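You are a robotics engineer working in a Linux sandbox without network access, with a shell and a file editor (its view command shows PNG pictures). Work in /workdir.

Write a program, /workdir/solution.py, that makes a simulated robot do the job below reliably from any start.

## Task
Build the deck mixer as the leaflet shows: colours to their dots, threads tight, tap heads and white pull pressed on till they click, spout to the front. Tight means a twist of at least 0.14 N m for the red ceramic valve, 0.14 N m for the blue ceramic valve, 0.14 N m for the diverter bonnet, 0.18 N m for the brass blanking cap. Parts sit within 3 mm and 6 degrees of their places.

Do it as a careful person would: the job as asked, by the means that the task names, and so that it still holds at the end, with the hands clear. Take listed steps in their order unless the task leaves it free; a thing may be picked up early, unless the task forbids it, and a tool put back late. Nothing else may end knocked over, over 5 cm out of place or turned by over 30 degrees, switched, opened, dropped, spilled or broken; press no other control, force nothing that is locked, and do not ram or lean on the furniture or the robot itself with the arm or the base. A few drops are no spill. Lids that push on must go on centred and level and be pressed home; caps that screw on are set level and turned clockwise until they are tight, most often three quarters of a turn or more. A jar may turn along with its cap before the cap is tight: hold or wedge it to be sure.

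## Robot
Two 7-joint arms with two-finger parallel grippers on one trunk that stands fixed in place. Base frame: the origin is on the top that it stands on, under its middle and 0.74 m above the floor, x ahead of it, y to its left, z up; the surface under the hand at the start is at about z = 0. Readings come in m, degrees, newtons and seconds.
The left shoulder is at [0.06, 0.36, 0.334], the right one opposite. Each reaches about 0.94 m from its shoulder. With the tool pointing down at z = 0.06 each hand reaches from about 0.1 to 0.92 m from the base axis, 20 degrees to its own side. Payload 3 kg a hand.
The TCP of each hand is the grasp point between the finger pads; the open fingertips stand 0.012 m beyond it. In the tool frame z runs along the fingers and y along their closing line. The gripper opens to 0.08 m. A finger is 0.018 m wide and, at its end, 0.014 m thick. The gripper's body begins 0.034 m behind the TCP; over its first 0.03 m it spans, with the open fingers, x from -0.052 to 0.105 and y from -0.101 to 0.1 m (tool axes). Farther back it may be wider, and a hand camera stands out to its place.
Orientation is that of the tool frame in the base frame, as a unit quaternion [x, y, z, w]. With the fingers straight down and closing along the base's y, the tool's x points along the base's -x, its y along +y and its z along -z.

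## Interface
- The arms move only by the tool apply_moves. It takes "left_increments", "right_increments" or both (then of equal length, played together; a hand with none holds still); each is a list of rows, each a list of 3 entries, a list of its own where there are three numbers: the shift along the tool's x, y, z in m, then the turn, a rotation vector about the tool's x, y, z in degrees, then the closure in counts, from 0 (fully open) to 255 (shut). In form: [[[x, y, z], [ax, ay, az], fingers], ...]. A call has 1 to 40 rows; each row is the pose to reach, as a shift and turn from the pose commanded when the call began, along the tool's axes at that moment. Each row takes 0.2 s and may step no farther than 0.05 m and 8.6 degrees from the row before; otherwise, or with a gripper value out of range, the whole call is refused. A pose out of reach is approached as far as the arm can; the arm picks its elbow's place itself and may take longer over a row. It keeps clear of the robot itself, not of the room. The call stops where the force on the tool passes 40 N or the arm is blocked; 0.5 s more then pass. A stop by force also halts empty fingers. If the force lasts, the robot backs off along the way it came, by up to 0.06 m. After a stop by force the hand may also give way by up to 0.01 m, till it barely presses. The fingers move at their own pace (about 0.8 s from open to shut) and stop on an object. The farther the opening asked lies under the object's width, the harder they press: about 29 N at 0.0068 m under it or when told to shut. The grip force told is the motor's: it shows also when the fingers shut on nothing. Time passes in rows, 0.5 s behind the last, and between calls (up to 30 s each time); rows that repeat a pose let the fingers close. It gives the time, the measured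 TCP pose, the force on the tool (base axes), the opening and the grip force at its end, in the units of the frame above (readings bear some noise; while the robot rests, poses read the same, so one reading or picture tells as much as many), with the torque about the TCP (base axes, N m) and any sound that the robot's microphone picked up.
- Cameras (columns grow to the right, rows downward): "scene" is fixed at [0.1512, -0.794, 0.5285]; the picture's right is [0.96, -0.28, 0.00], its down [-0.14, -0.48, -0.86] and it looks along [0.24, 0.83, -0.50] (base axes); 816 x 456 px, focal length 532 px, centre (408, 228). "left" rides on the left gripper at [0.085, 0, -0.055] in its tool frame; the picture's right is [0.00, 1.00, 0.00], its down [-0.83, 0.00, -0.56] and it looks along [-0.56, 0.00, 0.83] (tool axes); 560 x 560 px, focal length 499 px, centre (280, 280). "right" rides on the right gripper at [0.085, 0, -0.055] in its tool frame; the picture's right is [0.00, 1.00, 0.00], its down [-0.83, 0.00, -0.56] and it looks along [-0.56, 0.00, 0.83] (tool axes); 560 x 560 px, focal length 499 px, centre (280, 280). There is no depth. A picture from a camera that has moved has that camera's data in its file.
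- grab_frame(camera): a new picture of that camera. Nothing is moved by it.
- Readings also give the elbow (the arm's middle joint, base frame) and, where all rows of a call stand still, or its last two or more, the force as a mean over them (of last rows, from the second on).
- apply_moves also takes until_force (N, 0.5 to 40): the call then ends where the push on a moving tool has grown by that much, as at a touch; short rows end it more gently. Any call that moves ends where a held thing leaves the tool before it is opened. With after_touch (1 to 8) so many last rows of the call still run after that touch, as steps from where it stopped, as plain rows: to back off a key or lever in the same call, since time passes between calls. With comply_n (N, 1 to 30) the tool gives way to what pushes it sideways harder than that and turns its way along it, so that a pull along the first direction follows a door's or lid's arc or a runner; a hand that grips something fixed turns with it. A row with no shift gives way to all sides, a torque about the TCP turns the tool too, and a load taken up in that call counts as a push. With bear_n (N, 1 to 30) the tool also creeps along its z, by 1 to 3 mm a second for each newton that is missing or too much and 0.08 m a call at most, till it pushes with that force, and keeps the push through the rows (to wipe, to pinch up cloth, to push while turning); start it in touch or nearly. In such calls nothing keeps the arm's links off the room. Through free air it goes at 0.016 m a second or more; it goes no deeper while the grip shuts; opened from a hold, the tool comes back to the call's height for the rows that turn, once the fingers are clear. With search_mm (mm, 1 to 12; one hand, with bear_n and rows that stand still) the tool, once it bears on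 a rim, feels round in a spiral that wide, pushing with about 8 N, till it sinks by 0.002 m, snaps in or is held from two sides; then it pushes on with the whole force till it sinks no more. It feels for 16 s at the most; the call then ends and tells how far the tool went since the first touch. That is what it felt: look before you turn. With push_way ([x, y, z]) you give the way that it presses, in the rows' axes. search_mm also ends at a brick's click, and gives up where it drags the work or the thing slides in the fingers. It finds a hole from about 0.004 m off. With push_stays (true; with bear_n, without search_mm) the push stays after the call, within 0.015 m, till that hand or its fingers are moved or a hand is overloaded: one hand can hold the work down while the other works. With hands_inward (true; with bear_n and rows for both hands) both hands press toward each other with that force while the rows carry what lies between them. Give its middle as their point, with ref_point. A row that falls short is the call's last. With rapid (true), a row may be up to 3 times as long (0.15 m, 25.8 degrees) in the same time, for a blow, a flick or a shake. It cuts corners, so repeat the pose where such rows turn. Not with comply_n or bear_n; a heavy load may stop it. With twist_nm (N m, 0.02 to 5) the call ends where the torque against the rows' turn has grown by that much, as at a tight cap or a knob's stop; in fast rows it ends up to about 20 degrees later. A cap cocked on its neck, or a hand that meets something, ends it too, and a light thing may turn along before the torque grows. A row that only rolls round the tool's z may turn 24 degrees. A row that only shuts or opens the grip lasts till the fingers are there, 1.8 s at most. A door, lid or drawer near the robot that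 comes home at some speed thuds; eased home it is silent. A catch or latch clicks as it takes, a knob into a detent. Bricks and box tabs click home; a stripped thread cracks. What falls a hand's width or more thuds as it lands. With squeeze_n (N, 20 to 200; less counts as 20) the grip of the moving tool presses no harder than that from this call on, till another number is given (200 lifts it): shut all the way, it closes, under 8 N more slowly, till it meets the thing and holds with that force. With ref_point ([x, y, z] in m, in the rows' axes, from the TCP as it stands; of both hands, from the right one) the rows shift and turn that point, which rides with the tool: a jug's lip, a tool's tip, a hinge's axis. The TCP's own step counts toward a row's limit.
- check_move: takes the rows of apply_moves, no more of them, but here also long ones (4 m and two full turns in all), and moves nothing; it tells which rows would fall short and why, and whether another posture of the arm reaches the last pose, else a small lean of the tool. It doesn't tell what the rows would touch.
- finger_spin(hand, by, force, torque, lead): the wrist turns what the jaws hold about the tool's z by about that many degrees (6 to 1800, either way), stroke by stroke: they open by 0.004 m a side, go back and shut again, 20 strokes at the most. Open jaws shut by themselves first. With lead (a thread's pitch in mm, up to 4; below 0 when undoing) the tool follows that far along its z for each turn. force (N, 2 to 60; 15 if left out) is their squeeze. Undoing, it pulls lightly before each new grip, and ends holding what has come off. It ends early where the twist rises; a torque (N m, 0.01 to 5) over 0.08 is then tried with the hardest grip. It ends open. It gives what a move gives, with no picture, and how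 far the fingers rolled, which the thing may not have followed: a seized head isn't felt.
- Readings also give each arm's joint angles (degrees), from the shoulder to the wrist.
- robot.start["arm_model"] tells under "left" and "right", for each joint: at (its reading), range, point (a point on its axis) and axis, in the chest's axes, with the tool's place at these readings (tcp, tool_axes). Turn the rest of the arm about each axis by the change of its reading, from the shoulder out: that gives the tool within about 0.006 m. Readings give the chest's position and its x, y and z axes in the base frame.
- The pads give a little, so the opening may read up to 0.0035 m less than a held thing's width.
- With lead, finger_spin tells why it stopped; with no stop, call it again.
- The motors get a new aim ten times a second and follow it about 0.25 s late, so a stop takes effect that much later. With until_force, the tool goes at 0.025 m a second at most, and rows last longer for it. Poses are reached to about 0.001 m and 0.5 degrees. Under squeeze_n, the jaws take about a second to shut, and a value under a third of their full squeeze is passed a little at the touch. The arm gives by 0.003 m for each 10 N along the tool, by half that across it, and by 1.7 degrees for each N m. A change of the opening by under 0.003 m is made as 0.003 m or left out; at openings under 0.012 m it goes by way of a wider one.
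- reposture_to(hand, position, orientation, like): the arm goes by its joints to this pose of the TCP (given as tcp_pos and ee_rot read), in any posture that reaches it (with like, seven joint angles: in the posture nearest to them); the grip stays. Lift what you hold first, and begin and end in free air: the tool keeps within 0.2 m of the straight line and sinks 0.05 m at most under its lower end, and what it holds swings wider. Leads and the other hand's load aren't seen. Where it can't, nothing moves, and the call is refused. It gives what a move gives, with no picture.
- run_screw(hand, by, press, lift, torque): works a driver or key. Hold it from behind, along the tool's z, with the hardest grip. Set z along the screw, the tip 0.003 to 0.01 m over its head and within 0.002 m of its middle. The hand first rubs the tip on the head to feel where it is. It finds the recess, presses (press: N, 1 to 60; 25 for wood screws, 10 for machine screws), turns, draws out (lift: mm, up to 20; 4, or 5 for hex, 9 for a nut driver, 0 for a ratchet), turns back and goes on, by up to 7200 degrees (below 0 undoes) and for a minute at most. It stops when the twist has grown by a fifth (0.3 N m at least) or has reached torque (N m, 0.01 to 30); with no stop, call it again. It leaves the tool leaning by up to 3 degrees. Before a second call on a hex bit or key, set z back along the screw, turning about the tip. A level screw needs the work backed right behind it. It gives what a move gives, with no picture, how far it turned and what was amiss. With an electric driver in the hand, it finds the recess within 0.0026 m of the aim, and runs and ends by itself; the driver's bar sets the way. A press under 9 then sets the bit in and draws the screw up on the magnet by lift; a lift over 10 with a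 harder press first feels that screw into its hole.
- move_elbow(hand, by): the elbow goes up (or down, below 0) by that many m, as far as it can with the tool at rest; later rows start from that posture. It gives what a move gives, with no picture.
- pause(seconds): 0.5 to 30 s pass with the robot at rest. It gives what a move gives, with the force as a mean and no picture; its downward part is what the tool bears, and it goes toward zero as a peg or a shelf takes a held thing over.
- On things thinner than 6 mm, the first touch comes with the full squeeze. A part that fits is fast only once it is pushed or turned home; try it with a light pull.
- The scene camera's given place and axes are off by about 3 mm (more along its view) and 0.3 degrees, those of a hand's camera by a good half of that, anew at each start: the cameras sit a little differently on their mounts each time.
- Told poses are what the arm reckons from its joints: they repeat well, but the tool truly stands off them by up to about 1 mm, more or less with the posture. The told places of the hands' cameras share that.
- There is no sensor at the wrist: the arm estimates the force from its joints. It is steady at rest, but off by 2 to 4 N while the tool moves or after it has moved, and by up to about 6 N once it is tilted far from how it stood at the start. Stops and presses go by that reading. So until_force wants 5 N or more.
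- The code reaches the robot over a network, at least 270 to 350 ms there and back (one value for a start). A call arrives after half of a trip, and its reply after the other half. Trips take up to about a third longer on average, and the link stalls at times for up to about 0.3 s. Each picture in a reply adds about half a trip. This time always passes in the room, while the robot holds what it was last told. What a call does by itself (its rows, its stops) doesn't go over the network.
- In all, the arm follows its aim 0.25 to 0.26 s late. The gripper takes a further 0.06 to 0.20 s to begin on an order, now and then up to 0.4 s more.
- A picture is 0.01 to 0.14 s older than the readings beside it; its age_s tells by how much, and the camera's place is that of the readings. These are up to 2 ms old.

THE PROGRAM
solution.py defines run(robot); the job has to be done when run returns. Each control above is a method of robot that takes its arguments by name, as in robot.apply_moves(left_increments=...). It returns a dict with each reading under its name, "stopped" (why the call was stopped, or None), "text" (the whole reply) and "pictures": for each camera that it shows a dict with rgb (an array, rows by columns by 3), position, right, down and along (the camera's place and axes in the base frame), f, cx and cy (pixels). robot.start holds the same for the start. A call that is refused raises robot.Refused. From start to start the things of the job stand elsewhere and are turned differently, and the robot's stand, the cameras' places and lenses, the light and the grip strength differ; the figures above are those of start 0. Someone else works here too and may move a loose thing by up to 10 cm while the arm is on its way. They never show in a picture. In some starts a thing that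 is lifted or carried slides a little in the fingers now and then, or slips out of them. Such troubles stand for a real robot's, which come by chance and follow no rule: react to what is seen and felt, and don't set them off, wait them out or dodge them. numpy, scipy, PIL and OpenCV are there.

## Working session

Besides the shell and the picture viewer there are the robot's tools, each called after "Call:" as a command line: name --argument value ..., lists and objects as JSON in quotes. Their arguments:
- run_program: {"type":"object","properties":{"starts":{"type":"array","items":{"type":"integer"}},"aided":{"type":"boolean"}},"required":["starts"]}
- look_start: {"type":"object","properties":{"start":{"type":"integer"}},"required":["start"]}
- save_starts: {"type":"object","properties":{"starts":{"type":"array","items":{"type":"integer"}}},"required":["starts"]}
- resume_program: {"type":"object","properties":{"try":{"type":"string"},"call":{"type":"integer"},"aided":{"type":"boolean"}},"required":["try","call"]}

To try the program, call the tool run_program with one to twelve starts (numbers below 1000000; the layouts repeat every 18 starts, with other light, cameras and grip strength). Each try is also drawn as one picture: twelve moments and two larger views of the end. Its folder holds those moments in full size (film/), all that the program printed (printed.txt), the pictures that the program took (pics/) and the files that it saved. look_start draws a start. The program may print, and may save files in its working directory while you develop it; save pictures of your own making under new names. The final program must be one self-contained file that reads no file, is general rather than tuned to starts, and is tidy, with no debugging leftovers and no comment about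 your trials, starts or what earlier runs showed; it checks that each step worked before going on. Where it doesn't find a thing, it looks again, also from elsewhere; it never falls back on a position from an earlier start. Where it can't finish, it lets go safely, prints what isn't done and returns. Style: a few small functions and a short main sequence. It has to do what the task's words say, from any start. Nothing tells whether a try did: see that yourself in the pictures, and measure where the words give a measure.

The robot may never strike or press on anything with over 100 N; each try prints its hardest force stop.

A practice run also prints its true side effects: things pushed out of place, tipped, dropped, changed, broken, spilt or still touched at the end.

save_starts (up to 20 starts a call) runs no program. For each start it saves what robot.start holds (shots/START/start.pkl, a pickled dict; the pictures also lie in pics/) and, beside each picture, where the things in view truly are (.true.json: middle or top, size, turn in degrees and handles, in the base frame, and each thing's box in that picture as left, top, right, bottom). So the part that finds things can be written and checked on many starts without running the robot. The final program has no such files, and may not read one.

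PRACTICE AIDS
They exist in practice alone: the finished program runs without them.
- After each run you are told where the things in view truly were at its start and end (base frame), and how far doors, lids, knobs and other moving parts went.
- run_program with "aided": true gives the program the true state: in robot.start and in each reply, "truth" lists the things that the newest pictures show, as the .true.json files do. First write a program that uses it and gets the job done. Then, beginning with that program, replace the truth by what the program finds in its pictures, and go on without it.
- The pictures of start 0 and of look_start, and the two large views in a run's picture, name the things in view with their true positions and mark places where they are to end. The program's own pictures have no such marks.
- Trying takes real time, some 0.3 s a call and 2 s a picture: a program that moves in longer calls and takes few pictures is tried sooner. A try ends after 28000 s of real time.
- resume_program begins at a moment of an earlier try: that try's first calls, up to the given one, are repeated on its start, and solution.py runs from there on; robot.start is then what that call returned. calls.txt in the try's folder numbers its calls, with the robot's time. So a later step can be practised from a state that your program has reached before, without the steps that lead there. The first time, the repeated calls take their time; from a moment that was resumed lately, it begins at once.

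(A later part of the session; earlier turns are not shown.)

View /tmp/scenes1.png

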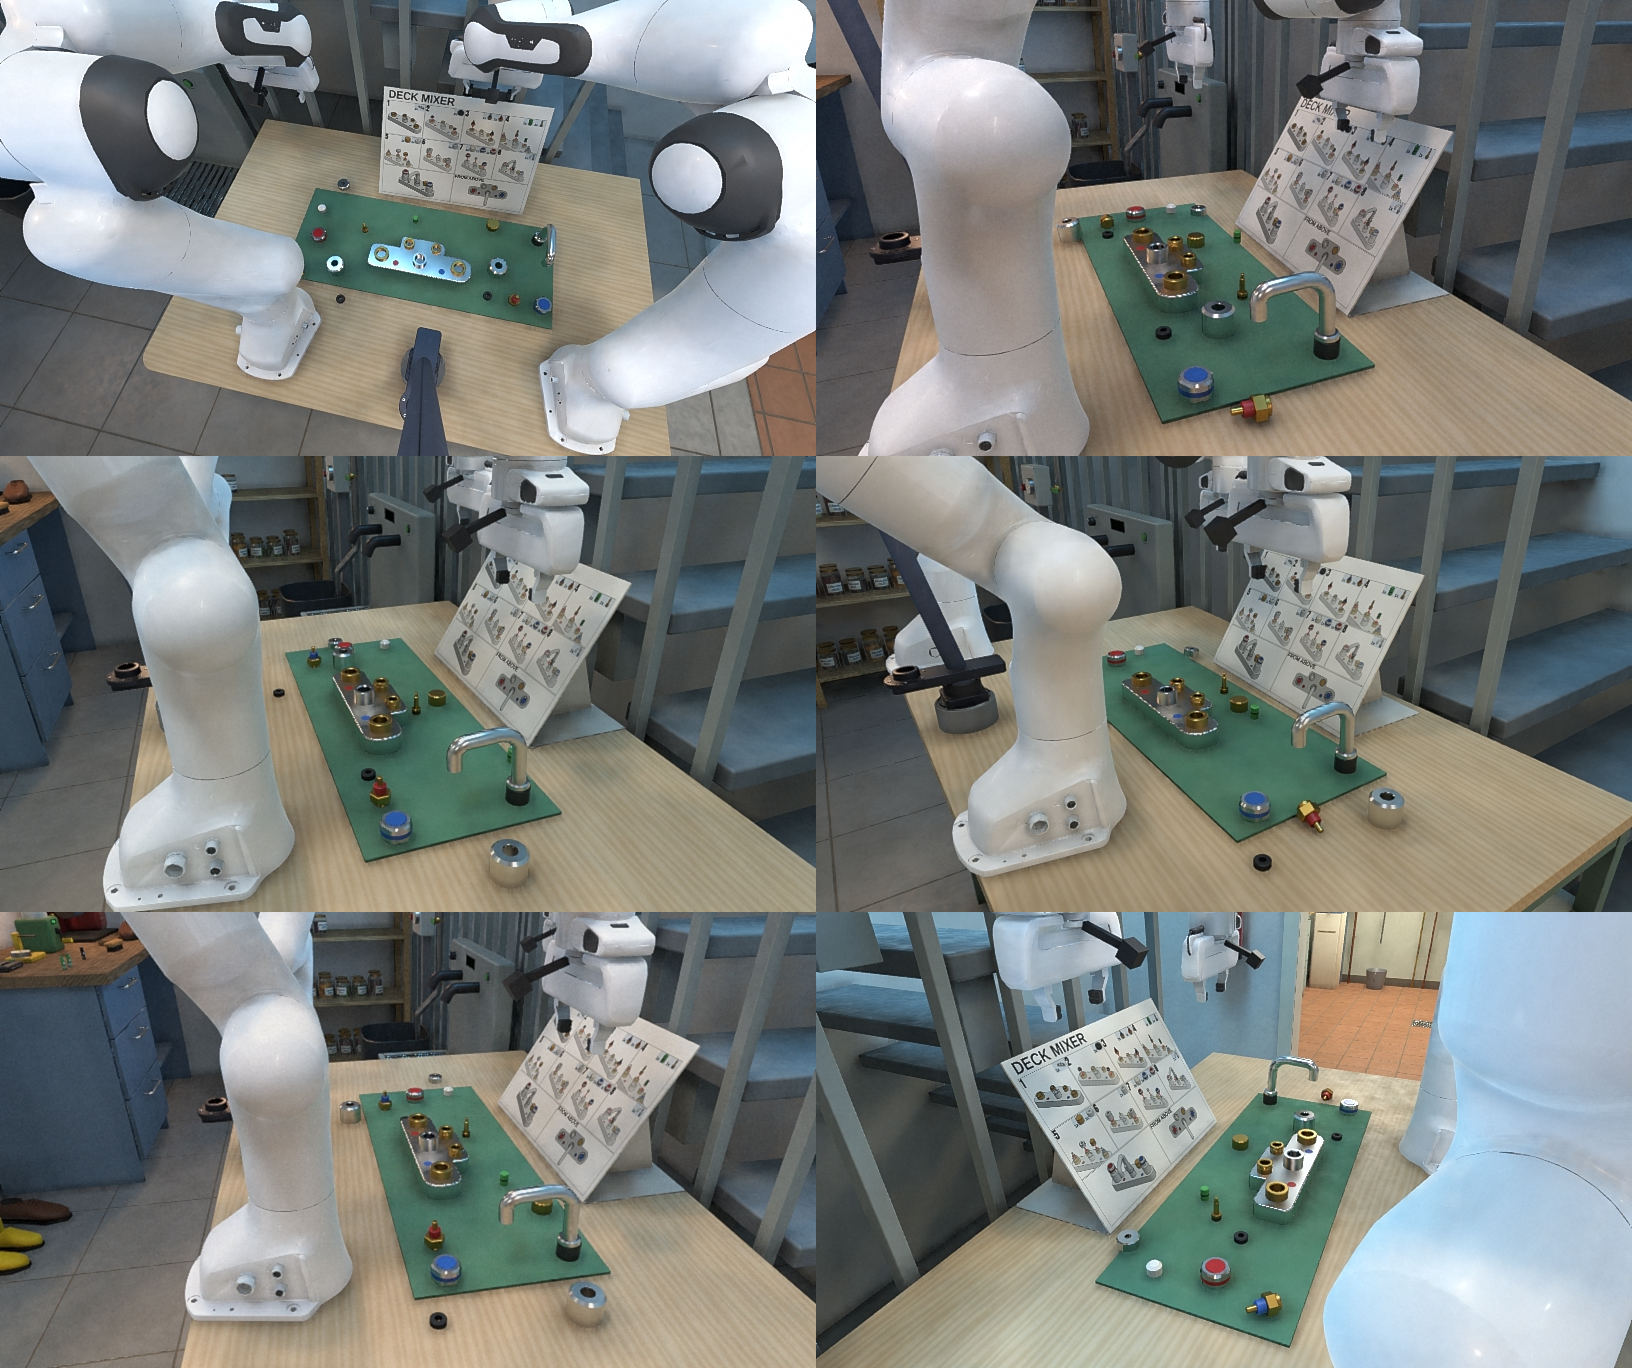

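View /tmp/scenes2.png

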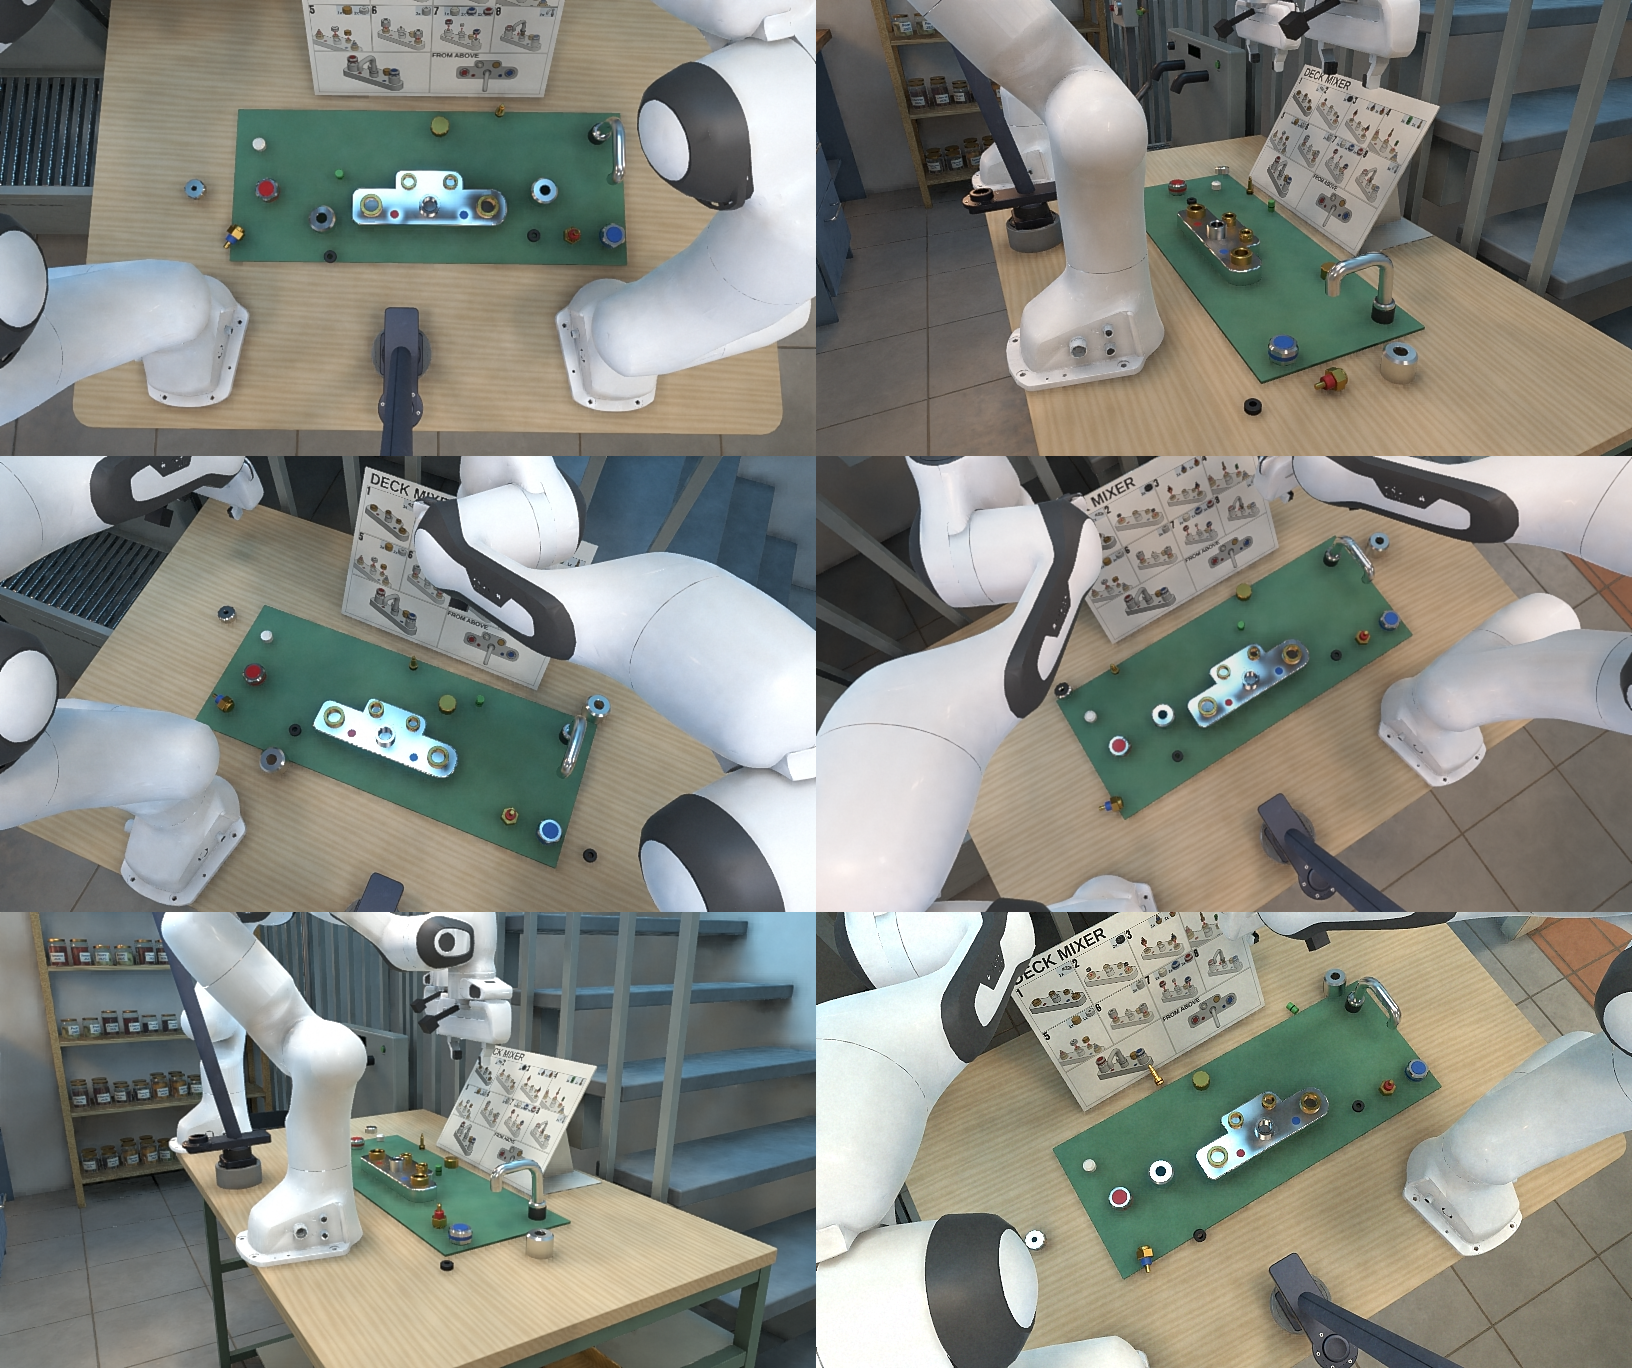

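Call:
look_start --start 12

```text
clock: 0.0
left_tcp_pos: [0.5277, 0.4086, 0.36]
left_ee_rot: [0.0, 1.0, 0.0, 0.0]
left_wrist_force: [-0.1, 0.0, 0.1]
left_ft_torque: [0.01, -0.01, -0.01]
left_width: 0.08
left_gripper_force: 0.1
left_joint angles: [-5.8, -14.4, -0.2, 130.3, 0.0, 64.1, -5.9]
left_elbow: [0.0611, 0.36, 0.661]
right_tcp_pos: [0.6469, -0.1396, 0.2572]
right_ee_rot: [0.001, 1.0, 0.0, 0.001]
right_wrist_force: [0.0, 0.0, 0.0]
right_ft_torque: [-0.01, -0.01, 0.0]
right_width: 0.08
right_gripper_force: 0.0
right_joint angles: [15.5, 17.7, 5.5, 106.3, -2.0, 56.0, 22.0]
right_elbow: [0.2261, -0.306, 0.6099]
chest position: [-0.0, -0.0002, 0.334]
chest axes: [[1.0, 0.0, 0.0], [0.0, 1.0, 0.0], [0.0, 0.0, 1.0]]
pictures: runs/002_start12/pics/000_scene.png, runs/002_start12/pics/000_right.png, runs/002_start12/pics/000_left.png
```

```bash
cd /workdir; cat > dev/lib0.py <<'E'
import numpy as np, pickle, json, time
from scipy.spatial.transform import Rotation as Rot
import cv2

def Rz(d): return Rot.from_euler('z', d, degrees=True).as_matrix()
def Ry(d): return Rot.from_euler('y', d, degrees=True).as_matrix()
def Rx(d): return Rot.from_euler('x', d, degrees=True).as_matrix()
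DOWN = np.diag([-1., 1., -1.])
def tool(yaw=0, pitch=0):
    """yaw about base z; pitch>0 swings the fingers toward +x"""
    return Rz(yaw) @ Ry(-pitch) @ DOWN
CAM = np.array([0.085, 0, -0.055]); CAM_ALONG = np.array([-0.561, 0, 0.828])

class Bot:
    def __init__(s, robot):
        s.r = robot; s.last = dict(robot.start); s.grip = {'left': 0, 'right': 0}; s.n = 0
        s.truth = robot.start.get('truth')
    def take(s, rep):
        s.last.update(rep)
        return rep
    def pose(s, h):
        return np.array(s.last[h + '_tcp_pos'], float), Rot.from_quat(s.last[h + '_ee_rot']).as_matrix()
    def rows(s, h, p, R, grip, step=0.04, ang=8.0, nmin=1):
        p0, R0 = s.pose(h)
        d = R0.T @ (np.array(p) - p0); w = Rot.from_matrix(R0.T @ R).as_rotvec(degrees=True)
        n = max(nmin, int(np.ceil(np.linalg.norm(d) / step)), int(np.ceil(np.linalg.norm(w) / ang)))
        return [[list(d * k / n), list(w * k / n), grip] for k in range(1, n + 1)]
    def go(s, h, p, R=None, grip=None, step=0.04, ang=8.0, hold=0, **kw):
        if R is None: R = s.pose(h)[1]
        if grip is not None: s.grip[h] = grip
        while True:
            rows = s.rows(h, p, R, s.grip[h], step, ang)
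            rows += [rows[-1]] * hold
            rep = s.take(s.r.apply_moves(**{h + '_increments': rows[:40]}, **kw))
            if len(rows) <= 40 or rep['stopped']: break
        if rep['stopped']: print('stopped:', rep['stopped'])
        return rep
    def look(s, h, target, dist, yaw=0, pitch=0):
        R = tool(yaw, pitch)
        p = np.array(target) - R @ (CAM_ALONG * dist + CAM)
        return s.go(h, p, R, hold=1)
    def pic(s, cam):
        rep = s.r.grab_frame(camera=cam)
        return rep['pictures'][cam]
E
cat > dev/e1.py <<'E'
def run(robot):
    b = Bot(robot)
    print(dir(robot))
    import os; print(os.getcwd(), os.listdir('.'))
    T = robot.start['truth']
    print(type(T), str(T)[:500])
    b.go('left', [0.35, 0.40, 0.32])
    b.go('right', [0.42, -0.2, 0.36])
    for y in (-0.19, -0.09, 0.01):
        for z, x in ((0.19, 0.60), (0.08, 0.545)):
            rep = b.look('right', [x, y, z], 0.24, 0, 15)
            print(rep['text']); print(rep.keys(), rep.get('pictures', {}).keys())
            b.pic('right')
    for y in (-0.12, -0.037, 0.05):
        b.look('right', [0.31, y, 0.05], 0.16, 0, -30)
        b.pic('right')
    for y in (-0.12, -0.037, 0.05):
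        b.look('right', [0.31, y, 0.05], 0.2, 0, 0)
        b.pic('right')
E
cat dev/lib0.py dev/e1.py > solution.py
```

```text
(no output)
```

View /workdir/runs/002_start12/pics/000_scene.png

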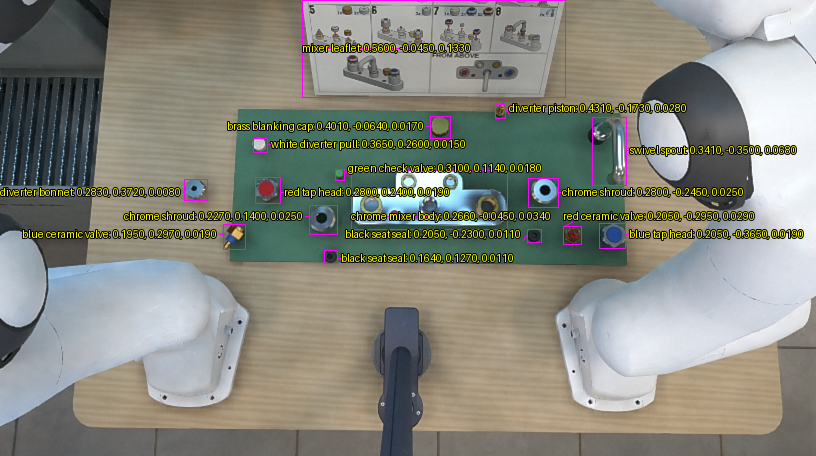

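Call:
run_program --starts '[0]' --aided true

```text
start 0: the program ran to its end; ended at 32 s after 26 calls; force stops 0; side effects: none; picture: runs/003_start0/film.png
truly, at the start (base frame, m): chrome mixer body middle [0.313, -0.037, 0.034], turned -91.0 degrees; black seat seal middle [0.228, 0.186, 0.011], turned 30.0 degrees; chrome shroud middle [0.329, 0.163, 0.025], turned -91.0 degrees; black seat seal middle [0.25, -0.221, 0.011], turned -91.0 degrees; chrome shroud middle [0.325, -0.237, 0.025], turned -91.0 degrees; diverter piston middle [0.413, 0.024, 0.028], turned 55.0 degrees; green check valve middle [0.468, -0.153, 0.018], turned 166.0 degrees; swivel spout middle [0.384, -0.343, 0.068], turned -91.0 degrees; red ceramic valve middle [0.249, -0.286, 0.029], turned -91.0 degrees; red tap head middle [0.33, 0.248, 0.019], turned -91.0 degrees; blue ceramic valve middle [0.214, 0.287, 0.019], turned 116.0 degrees; blue tap head middle [0.248, -0.356, 0.019], turned -91.0 degrees; diverter bonnet middle [0.484, 0.224, 0.014], turned 77.0 degrees; white diverter pull middle [0.415, 0.267, 0.015], turned -91.0 degrees; brass blanking cap middle [0.429, -0.109, 0.017], turned 95.0 degrees; mixer leaflet middle [0.603, -0.093, 0.133], turned -90.0 degrees
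truly, at the end (base frame, m): chrome mixer body middle [0.313, -0.037, 0.034], turned -91.0 degrees; black seat seal middle [0.228, 0.186, 0.011], turned 30.0 degrees; chrome shroud middle [0.329, 0.163, 0.025], turned -91.0 degrees; black seat seal middle [0.25, -0.221, 0.011], turned -91.0 degrees; chrome shroud middle [0.325, -0.237, 0.025], turned -91.0 degrees; diverter piston middle [0.413, 0.024, 0.028], turned 55.0 degrees; green check valve middle [0.468, -0.153, 0.018], turned 166.0 degrees; swivel spout middle [0.384, -0.343, 0.068], turned -91.0 degrees; red ceramic valve middle [0.249, -0.286, 0.029], turned -91.0 degrees; red tap head middle [0.33, 0.248, 0.019], turned -91.0 degrees; blue ceramic valve middle [0.214, 0.287, 0.019], turned 116.0 degrees; blue tap head middle [0.248, -0.356, 0.019], turned -91.0 degrees; diverter bonnet middle [0.484, 0.224, 0.014], turned 77.0 degrees; white diverter pull middle [0.415, 0.267, 0.015], turned -91.0 degrees; brass blanking cap middle [0.429, -0.109, 0.017], turned 95.0 degrees; green parts board middle [0.342, -0.037, 0.015], turned -91.0 degrees
'chest position', 'chest axes', 'truth', 'pictures']) dict_keys([])
clock: 15.4
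left_tcp_pos: [0.3496, 0.4, 0.3195]
left_ee_rot: [0.0, 1.0, 0.0, 0.0]
left_wrist_force: [-0.4, -0.2, -0.5]
left_ft_torque: [0.15, 0.2, -0.04]
left_width: 0.08
left_gripper_force: 0.0
left_joint angles: [-0.9, -48.4, -6.5, 162.0, -5.4, 66.3, -3.1]
left_elbow: [-0.122, 0.3661, 0.6049]
right_tcp_pos: [0.5154, 0.0098, 0.316]
right_ee_rot: [0.001, 0.991, -0.001, 0.132]
right_wrist_force: [0.5, -0.5, -3.1]
right_ft_torque: [0.07, 0.01, 0.02]
right_width: 0.08
right_gripper_force: 0.0
right_joint angles: [15.8, 2.6, 25.5, 121.4, -15.6, 45.8, 51.2]
right_elbow: [0.1361, -0.302, 0.6462]
right joints allow a turn about the tool's z of: [60.0, -260.0]
chest position: [-0.0, 0.0001, 0.3338]
chest axes: [[1.0, 0.0001, 0.0], [-0.0001, 1.0, 0.0], [0.0, 0.0, 1.0]]
dict_keys(['stopped', 'text', 'clock', 'left_tcp_pos', 'left_ee_rot', 'left_wrist_force', 'left_ft_torque', 'left_width', 'left_gripper_force', 'left_joint angles', 'left_elbow', 'right_tcp_pos', 'right_ee_rot', 'right_wrist_force', 'right_ft_torque', 'right_width', 'right_gripper_force', 'right_joint angles', 'right_elbow', "right joints allow a turn about the tool's z of", 'chest position', 'chest axes', 'truth', 'pictures']) dict_keys([])
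clock: 17.7
left_tcp_pos: [0.3497, 0.3999, 0.3195]
left_ee_rot: [0.0, 1.0, 0.0, 0.0]
left_wrist_force: [-0.5, -0.5, -0.4]
left_ft_torque: [0.17, 0.19, -0.03]
left_width: 0.08
left_gripper_force: 0.1
left_joint angles: [-0.9, -48.4, -6.5, 161.9, -5.3, 66.3, -3.1]
left_elbow: [-0.122, 0.3661, 0.6049]
right_tcp_pos: [0.4591, 0.0096, 0.206]
right_ee_rot: [-0.003, 0.992, 0.001, 0.129]
right_wrist_force: [-0.2, -2.2, -2.2]
right_ft_torque: [0.25, -0.02, 0.08]
right_width: 0.08
right_gripper_force: 0.0
right_joint angles: [18.4, 6.7, 25.3, 134.3, -25.5, 31.1, 64.0]
right_elbow: [0.154, -0.292, 0.6391]
right joints allow a turn about the tool's z of: [50.0, -290.0]
chest position: [-0.0, 0.0001, 0.3338]
chest axes: [[1.0, 0.0, 0.0], [0.0, 1.0, 0.0], [0.0, 0.0, 1.0]]
dict_keys(['stopped', 'text', 'clock', 'left_tcp_pos', 'left_ee_rot', 'left_wrist_force', 'left_ft_torque', 'left_width', 'left_gripper_force', 'left_joint angles', 'left_elbow', 'right_tcp_pos', 'right_ee_rot', 'right_wrist_force', 'right_ft_torque', 'right_width', 'right_gripper_force', 'right_joint angles', 'right_elbow', "right joints allow a turn about the tool's z of", 'chest position', 'chest axes', 'truth', 'pictures']) dict_keys([])
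```

```bash
cd /workdir; ls -R runs/003_start0; head -c 1500 runs/003_start0/printed.txt; cat runs/003_start0/calls.txt | head -30; cat > dev/mont.py <<'E'
import sys
from PIL import Image, ImageDraw
def mont(files, out, cols=3, rot=0, scale=1.0, crop=None):
    ims=[Image.open(f).convert('RGB') for f in files]
    if crop: ims=[i.crop(crop) for i in ims]
    ims=[i.rotate(rot) for i in ims]
    ims=[i.resize((int(i.width*scale),int(i.height*scale)),Image.LANCZOS) for i in ims]
    for i,f in zip(ims,files): ImageDraw.Draw(i).text((3,3),f.split('/')[-1],fill=(255,255,0))
    w=max(i.width for i in ims);h=max(i.height for i in ims)
    W=Image.new('RGB',(w*cols,h*((len(ims)+cols-1)//cols)))
    for k,i in enumerate(ims): W.paste(i,((k%cols)*w,(k//cols)*h))
    W.save(out)
if __name__=='__main__':
    mont(sys.argv[5:],sys.argv[1],int(sys.argv[2]),int(sys.argv[3]),float(sys.argv[4]))
E
```

```text
runs/003_start0:
calls.txt
film
film.png
pics
printed.txt
solution.py

runs/003_start0/film:
00_0s.png
01_6s.png
02_6s.png
03_11s.png
04_11s.png
05_18s.png
06_18s.png
07_23s.png
08_23s.png
09_29s.png
10_29s.png
11_32s.png

runs/003_start0/pics:
000_left.json
000_left.png
000_right.json
000_right.png
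000_scene.json
000_scene.png
005_right.json
005_right.png
007_right.json
007_right.png
009_right.json
009_right.png
012_right.json
012_right.png
014_right.json
014_right.png
017_right.json
017_right.png
019_right.json
019_right.png
021_right.json
021_right.png
024_right.json
024_right.png
026_right.json
026_right.png
029_right.json
029_right.png
031_right.json
031_right.png
['Refused', '__class__', '__delattr__', '__dict__', '__dir__', '__doc__', '__eq__', '__firstlineno__', '__format__', '__ge__', '__getattr__', '__getattribute__', '__getstate__', '__gt__', '__hash__', '__init__', '__init_subclass__', '__le__', '__lt__', '__module__', '__ne__', '__new__', '__reduce__', '__reduce_ex__', '__repr__', '__setattr__', '__sizeof__', '__static_attributes__', '__str__', '__subclasshook__', '__weakref__', '_answer', '_n', 'start']
/workdir/runs/003_start0 ['.link', 'solution.py', 'printed.txt', 'pics']
<class 'list'> [{'name': 'chrome mixer body', 'centre': [0.313, -0.037, 0.034], 'size': [0.27, 0.099, 0.055], 'yaw': -91.0, 'tilt': 0, 'foot_top_z': [0.006, 0.061]}, {'name': 'black seat seal', 'centre': [0.228, 0.186, 0.011], 'size': [0.022, 0.022, 0.01], 'yaw': 30.0, 'tilt': 0, 'foot_top_z': [0.006, 0.016]}, {'name': 'chrome shroud', 'centre': [0.329, 0.163, 0.025], 'size': [0.046, 0.046, 0.037], 'yaw': -91.0, 'tilt': 0, 'foot_top_z': [0.006, 0.043]}, {'name': 'black seat seal', 'centre': [0.25, -0.221, 0.01
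clock: 5.9
left_tcp_pos: [0.3497, 0.3999, 0.3195]
left_ee_rot: [0.0, 1.0, 0.0, 0.0]
left_wrist_force: [-0.4, -0.3, -0.4]
left_ft_torque: [0.14, 0.19, 0.04]
left_width: 0.08
left_gripper_force: 0.1
left_joint angles: [-0.9, -48.4, -6.5, 162.0, -5.4, 66.3, -3.1]
left_elbow: [-0.122, 0.3661, 0.6049]
right_tcp_pos: [0.5139, -0.1892, 0.3155]
right_ee_rot: [-0.002, 0.992, -0.002, 0.129]
right_wrist_force: [0.8, -2.4, -1.7]
right_ft_torque: [0.25, 0.11, -0.1 2.2 s apply_moves
2 4.3 s apply_moves
3 5.9 s apply_moves
4 6.3 s grab_frame
5 8.2 s apply_moves
6 8.6 s grab_frame
7 10.6 s apply_moves
8 11.0 s grab_frame
9 13.0 s apply_moves
10 13.4 s grab_frame
11 15.4 s apply_moves
12 15.8 s grab_frame
13 17.7 s apply_moves
14 18.1 s grab_frame
15 20.5 s apply_moves
16 20.8 s grab_frame
17 22.6 s apply_moves
18 22.9 s grab_frame
19 24.7 s apply_moves
20 25.0 s grab_frame
21 27.2 s apply_moves
22 27.5 s grab_frame
23 29.3 s apply_moves
24 29.6 s grab_frame
25 31.4 s apply_moves
26 31.8 s grab_frame
```

```bash
cd /workdir; P=runs/003_start0/pics; python3 dev/mont.py /tmp/a.png 3 180 1.1 $P/014_right.png $P/009_right.png $P/005_right.png $P/017_right.png $P/012_right.png $P/007_right.png; python3 dev/mont.py /tmp/b.png 3 180 1.1 $P/024_right.png $P/021_right.png $P/019_right.png $P/031_right.png $P/029_right.png $P/026_right.png
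```

```text
(no output)
```

View /tmp/a.png

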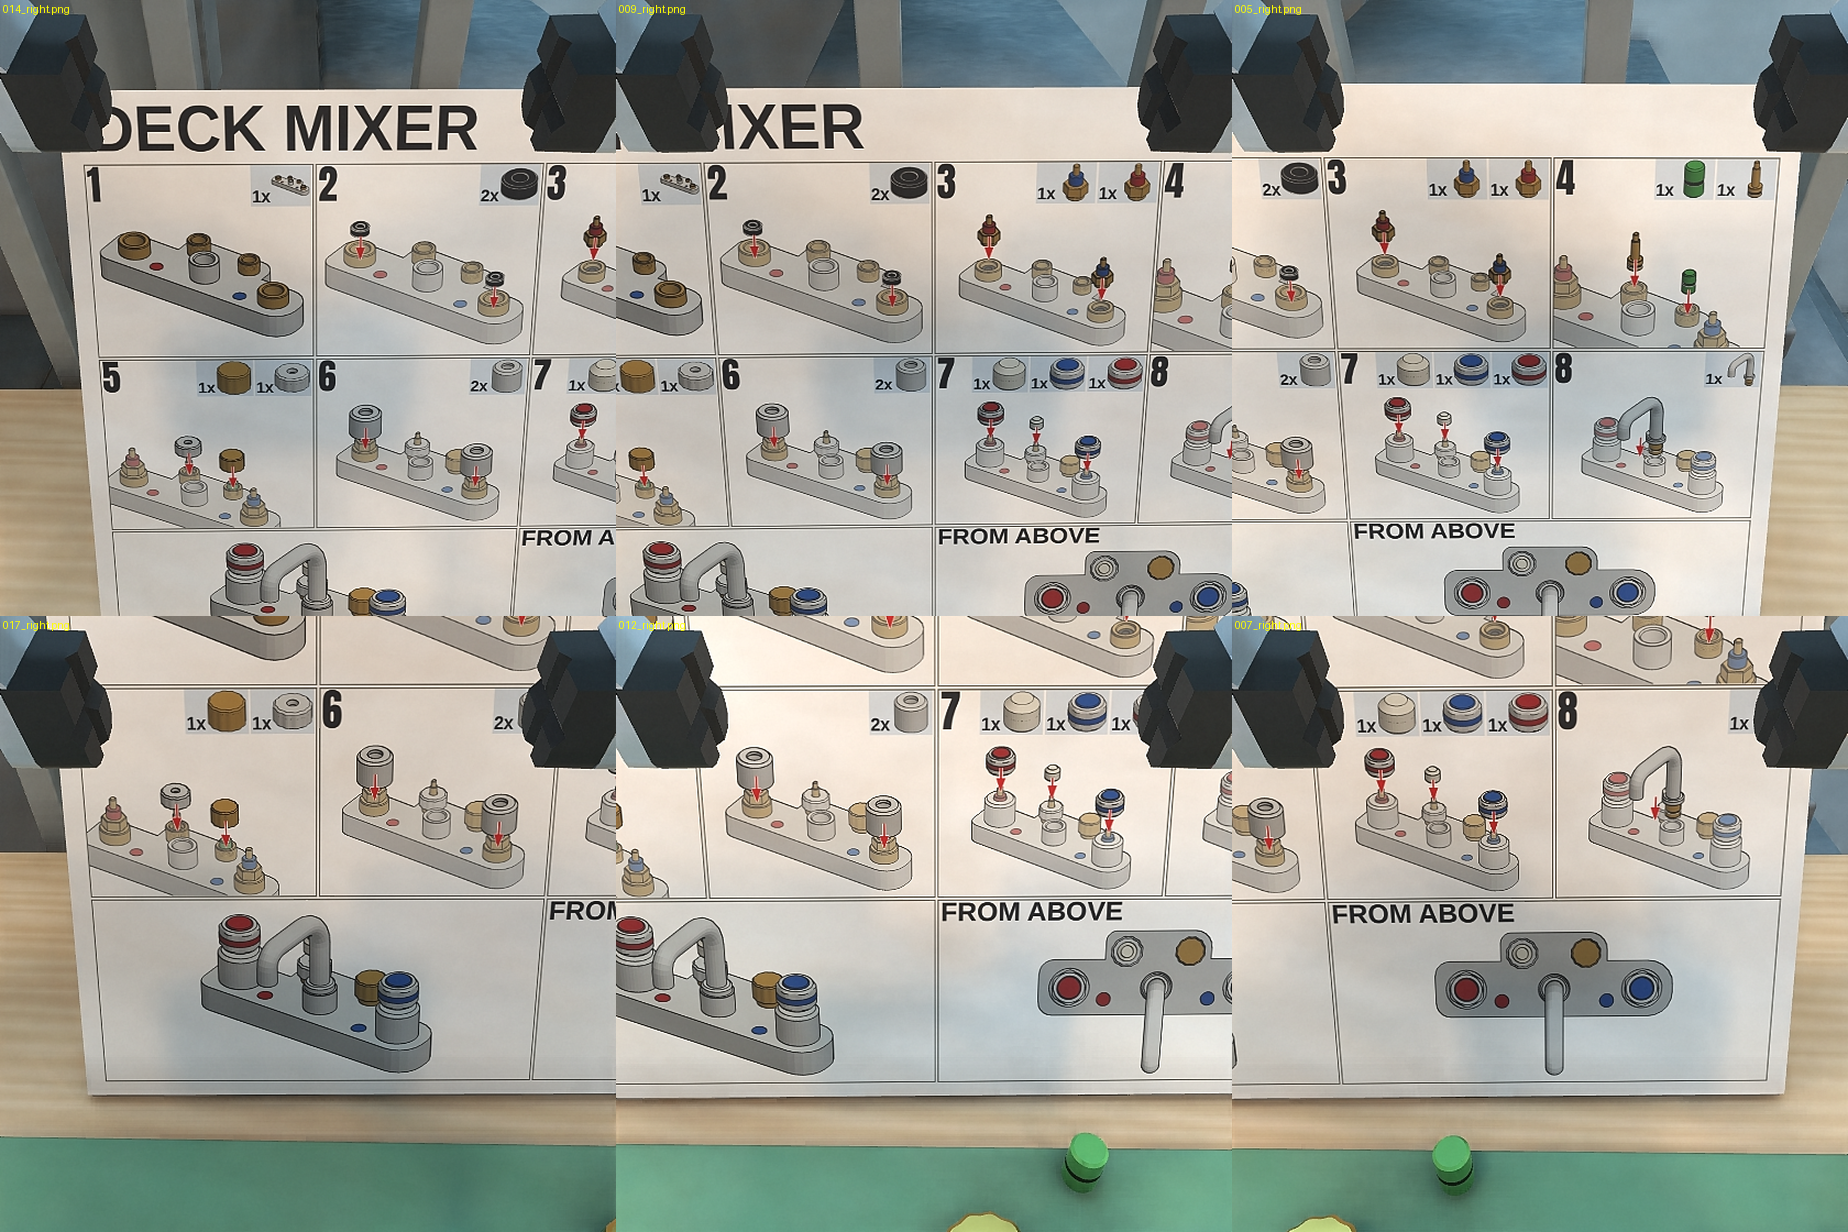

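View /tmp/b.png

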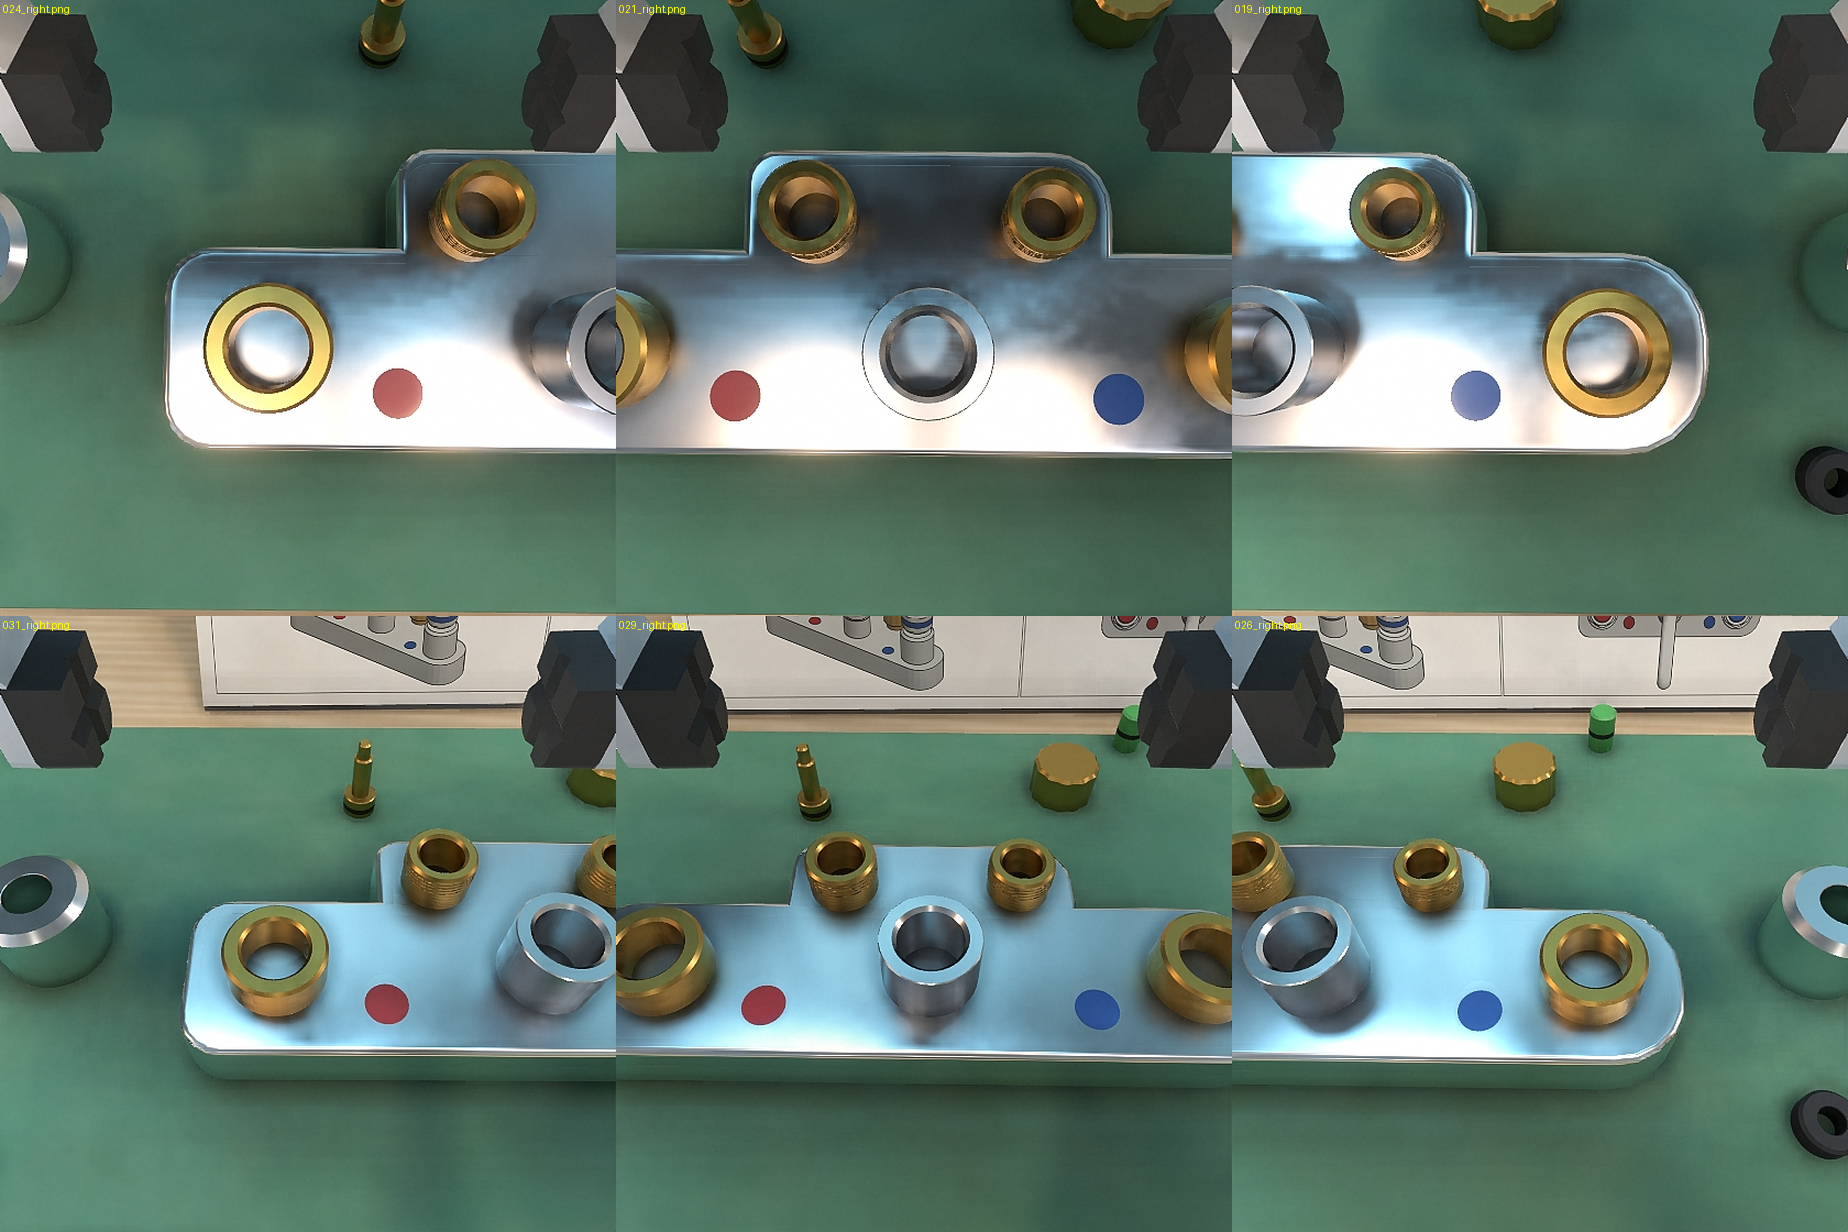

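```bash
cd /workdir; cat > dev/e2.py <<'E'
def run(robot):
    b = Bot(robot)
    T = robot.start['truth']
    b.go('left', [0.35, 0.40, 0.32])
    b.go('right', [0.38, -0.25, 0.32])
    log = []
    def shoot(h, c, name, views):
        for (yaw, pitch, dist) in views:
            R = tool(yaw, pitch)
            p = np.array(c) - R @ (CAM_ALONG * dist + CAM)
            q = b.pose(h)[0]
            b.go(h, [q[0], q[1], 0.2]); b.go(h, [p[0], p[1], 0.2], R)
            b.go(h, p, R, hold=2)
            P = b.pic(h); log.append((name, c, P, b.pose(h)))
    for t in T:
        c = t['centre']; n = t['name']
        if n in ('mixer leaflet', 'chrome mixer body', 'swivel spout') or c[1] > 0.1: continue
        yaw = 0 if c[0] < 0.4 else 90
        if c[1] < -0.25: yaw = 0
        shoot('right', c, n, [(yaw, 15 if c[0] > 0.3 else 0, 0.16)])
    b.go('right', b.pose('right')[0] * [1, 1, 0] + [0, 0, 0.25])
    b.go('right', [0.38, -0.45, 0.32], tool(0, 0))
    for t in T:
        c = t['centre']; n = t['name']
        if n in ('mixer leaflet', 'chrome mixer body', 'swivel spout') or c[1] < 0.1: continue
        shoot('left', c, n, [(0, 15 if c[0] > 0.3 else 0, 0.16)])
    pickle.dump(log, open('log.pkl', 'wb'))
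    for l in log: print(l[0], l[1], l[3][0])
E
cat dev/lib0.py dev/e2.py > solution.py
```

```text
(no output)
```

Call:
run_program --starts '[0]' --aided true

```text
start 0: the program ran to its end; ended at 74 s after 56 calls; force stops 0; side effects: none; picture: runs/004_start0/film.png
truly, at the start (base frame, m): chrome mixer body middle [0.313, -0.037, 0.034], turned -91.0 degrees; black seat seal middle [0.228, 0.186, 0.011], turned 30.0 degrees; chrome shroud middle [0.329, 0.163, 0.025], turned -91.0 degrees; black seat seal middle [0.25, -0.221, 0.011], turned -91.0 degrees; chrome shroud middle [0.325, -0.237, 0.025], turned -91.0 degrees; diverter piston middle [0.413, 0.024, 0.028], turned 55.0 degrees; green check valve middle [0.468, -0.153, 0.018], turned 166.0 degrees; swivel spout middle [0.384, -0.343, 0.068], turned -91.0 degrees; red ceramic valve middle [0.249, -0.286, 0.029], turned -91.0 degrees; red tap head middle [0.33, 0.248, 0.019], turned -91.0 degrees; blue ceramic valve middle [0.214, 0.287, 0.019], turned 116.0 degrees; blue tap head middle [0.248, -0.356, 0.019], turned -91.0 degrees; diverter bonnet middle [0.484, 0.224, 0.014], turned 77.0 degrees; white diverter pull middle [0.415, 0.267, 0.015], turned -91.0 degrees; brass blanking cap middle [0.429, -0.109, 0.017], turned 95.0 degrees; mixer leaflet middle [0.603, -0.093, 0.133], turned -90.0 degrees
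truly, at the end (base frame, m): chrome mixer body middle [0.313, -0.037, 0.034], turned -91.0 degrees; black seat seal middle [0.228, 0.186, 0.011], turned 30.0 degrees; chrome shroud middle [0.329, 0.163, 0.025], turned -91.0 degrees; black seat seal middle [0.25, -0.221, 0.011], turned -91.0 degrees; chrome shroud middle [0.325, -0.237, 0.025], turned -91.0 degrees; diverter piston middle [0.413, 0.024, 0.028], turned 55.0 degrees; green check valve middle [0.468, -0.153, 0.018], turned 166.0 degrees; swivel spout middle [0.384, -0.343, 0.068], turned -91.0 degrees; red ceramic valve middle [0.249, -0.286, 0.029], turned -91.0 degrees; red tap head middle [0.33, 0.248, 0.019], turned -91.0 degrees; blue tap head middle [0.248, -0.356, 0.019], turned -91.0 degrees; diverter bonnet middle [0.484, 0.224, 0.014], turned 77.0 degrees; white diverter pull middle [0.415, 0.267, 0.015], turned -91.0 degrees; brass blanking cap middle [0.429, -0.109, 0.017], turned 95.0 degrees; green parts board middle [0.342, -0.037, 0.015], turned -91.0 degrees; mixer leaflet middle [0.603, -0.093, 0.133], turned -90.0 degrees
truly, parts that move: boot dryer key slides from 0 (shut) to 4 (open) mm: -0 at the start, -0 to -0 on the way, -0 at the end
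black seat seal [0.25, -0.221, 0.011] [ 0.2637 -0.2242  0.1959]
chrome shroud [0.325, -0.237, 0.025] [ 0.2713 -0.2244  0.1984]
diverter piston [0.413, 0.024, 0.028] [ 0.4127 -0.0011  0.1018]
green check valve [0.468, -0.153, 0.018] [ 0.4683 -0.1775  0.0913]
red ceramic valve [0.249, -0.286, 0.029] [ 0.298  -0.2599  0.2004]
blue tap head [0.248, -0.356, 0.019] [ 0.2978 -0.2598  0.1994]
brass blanking cap [0.429, -0.109, 0.017] [ 0.4301 -0.1333  0.0916]
black seat seal [0.228, 0.186, 0.011] [0.3162 0.3427 0.2002]
chrome shroud [0.329, 0.163, 0.025] [0.3162 0.3427 0.2002]
red tap head [0.33, 0.248, 0.019] [0.3162 0.3427 0.2002]
blue ceramic valve [0.214, 0.287, 0.019] [0.3162 0.3427 0.2002]
diverter bonnet [0.484, 0.224, 0.014] [0.4592 0.2241 0.087 ]
white diverter pull [0.415, 0.267, 0.015] [0.3898 0.2679 0.0887]
```

```bash
cd /workdir; P=runs/004_start0/pics; ls $P/*.png | wc -l; python3 dev/mont.py /tmp/a.png 5 180 0.7 $(ls $P/*.png | tail -n +4); cat runs/004_start0/printed.txt | head
```

```text
16
black seat seal [0.25, -0.221, 0.011] [ 0.2637 -0.2242  0.1959]
chrome shroud [0.325, -0.237, 0.025] [ 0.2713 -0.2244  0.1984]
diverter piston [0.413, 0.024, 0.028] [ 0.4127 -0.0011  0.1018]
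green check valve [0.468, -0.153, 0.018] [ 0.4683 -0.1775  0.0913]
red ceramic valve [0.249, -0.286, 0.029] [ 0.298  -0.2599  0.2004]
blue tap head [0.248, -0.356, 0.019] [ 0.2978 -0.2598  0.1994]
brass blanking cap [0.429, -0.109, 0.017] [ 0.4301 -0.1333  0.0916]
black seat seal [0.228, 0.186, 0.011] [0.3162 0.3427 0.2002]
chrome shroud [0.329, 0.163, 0.025] [0.3162 0.3427 0.2002]
red tap head [0.33, 0.248, 0.019] [0.3162 0.3427 0.2002]
```

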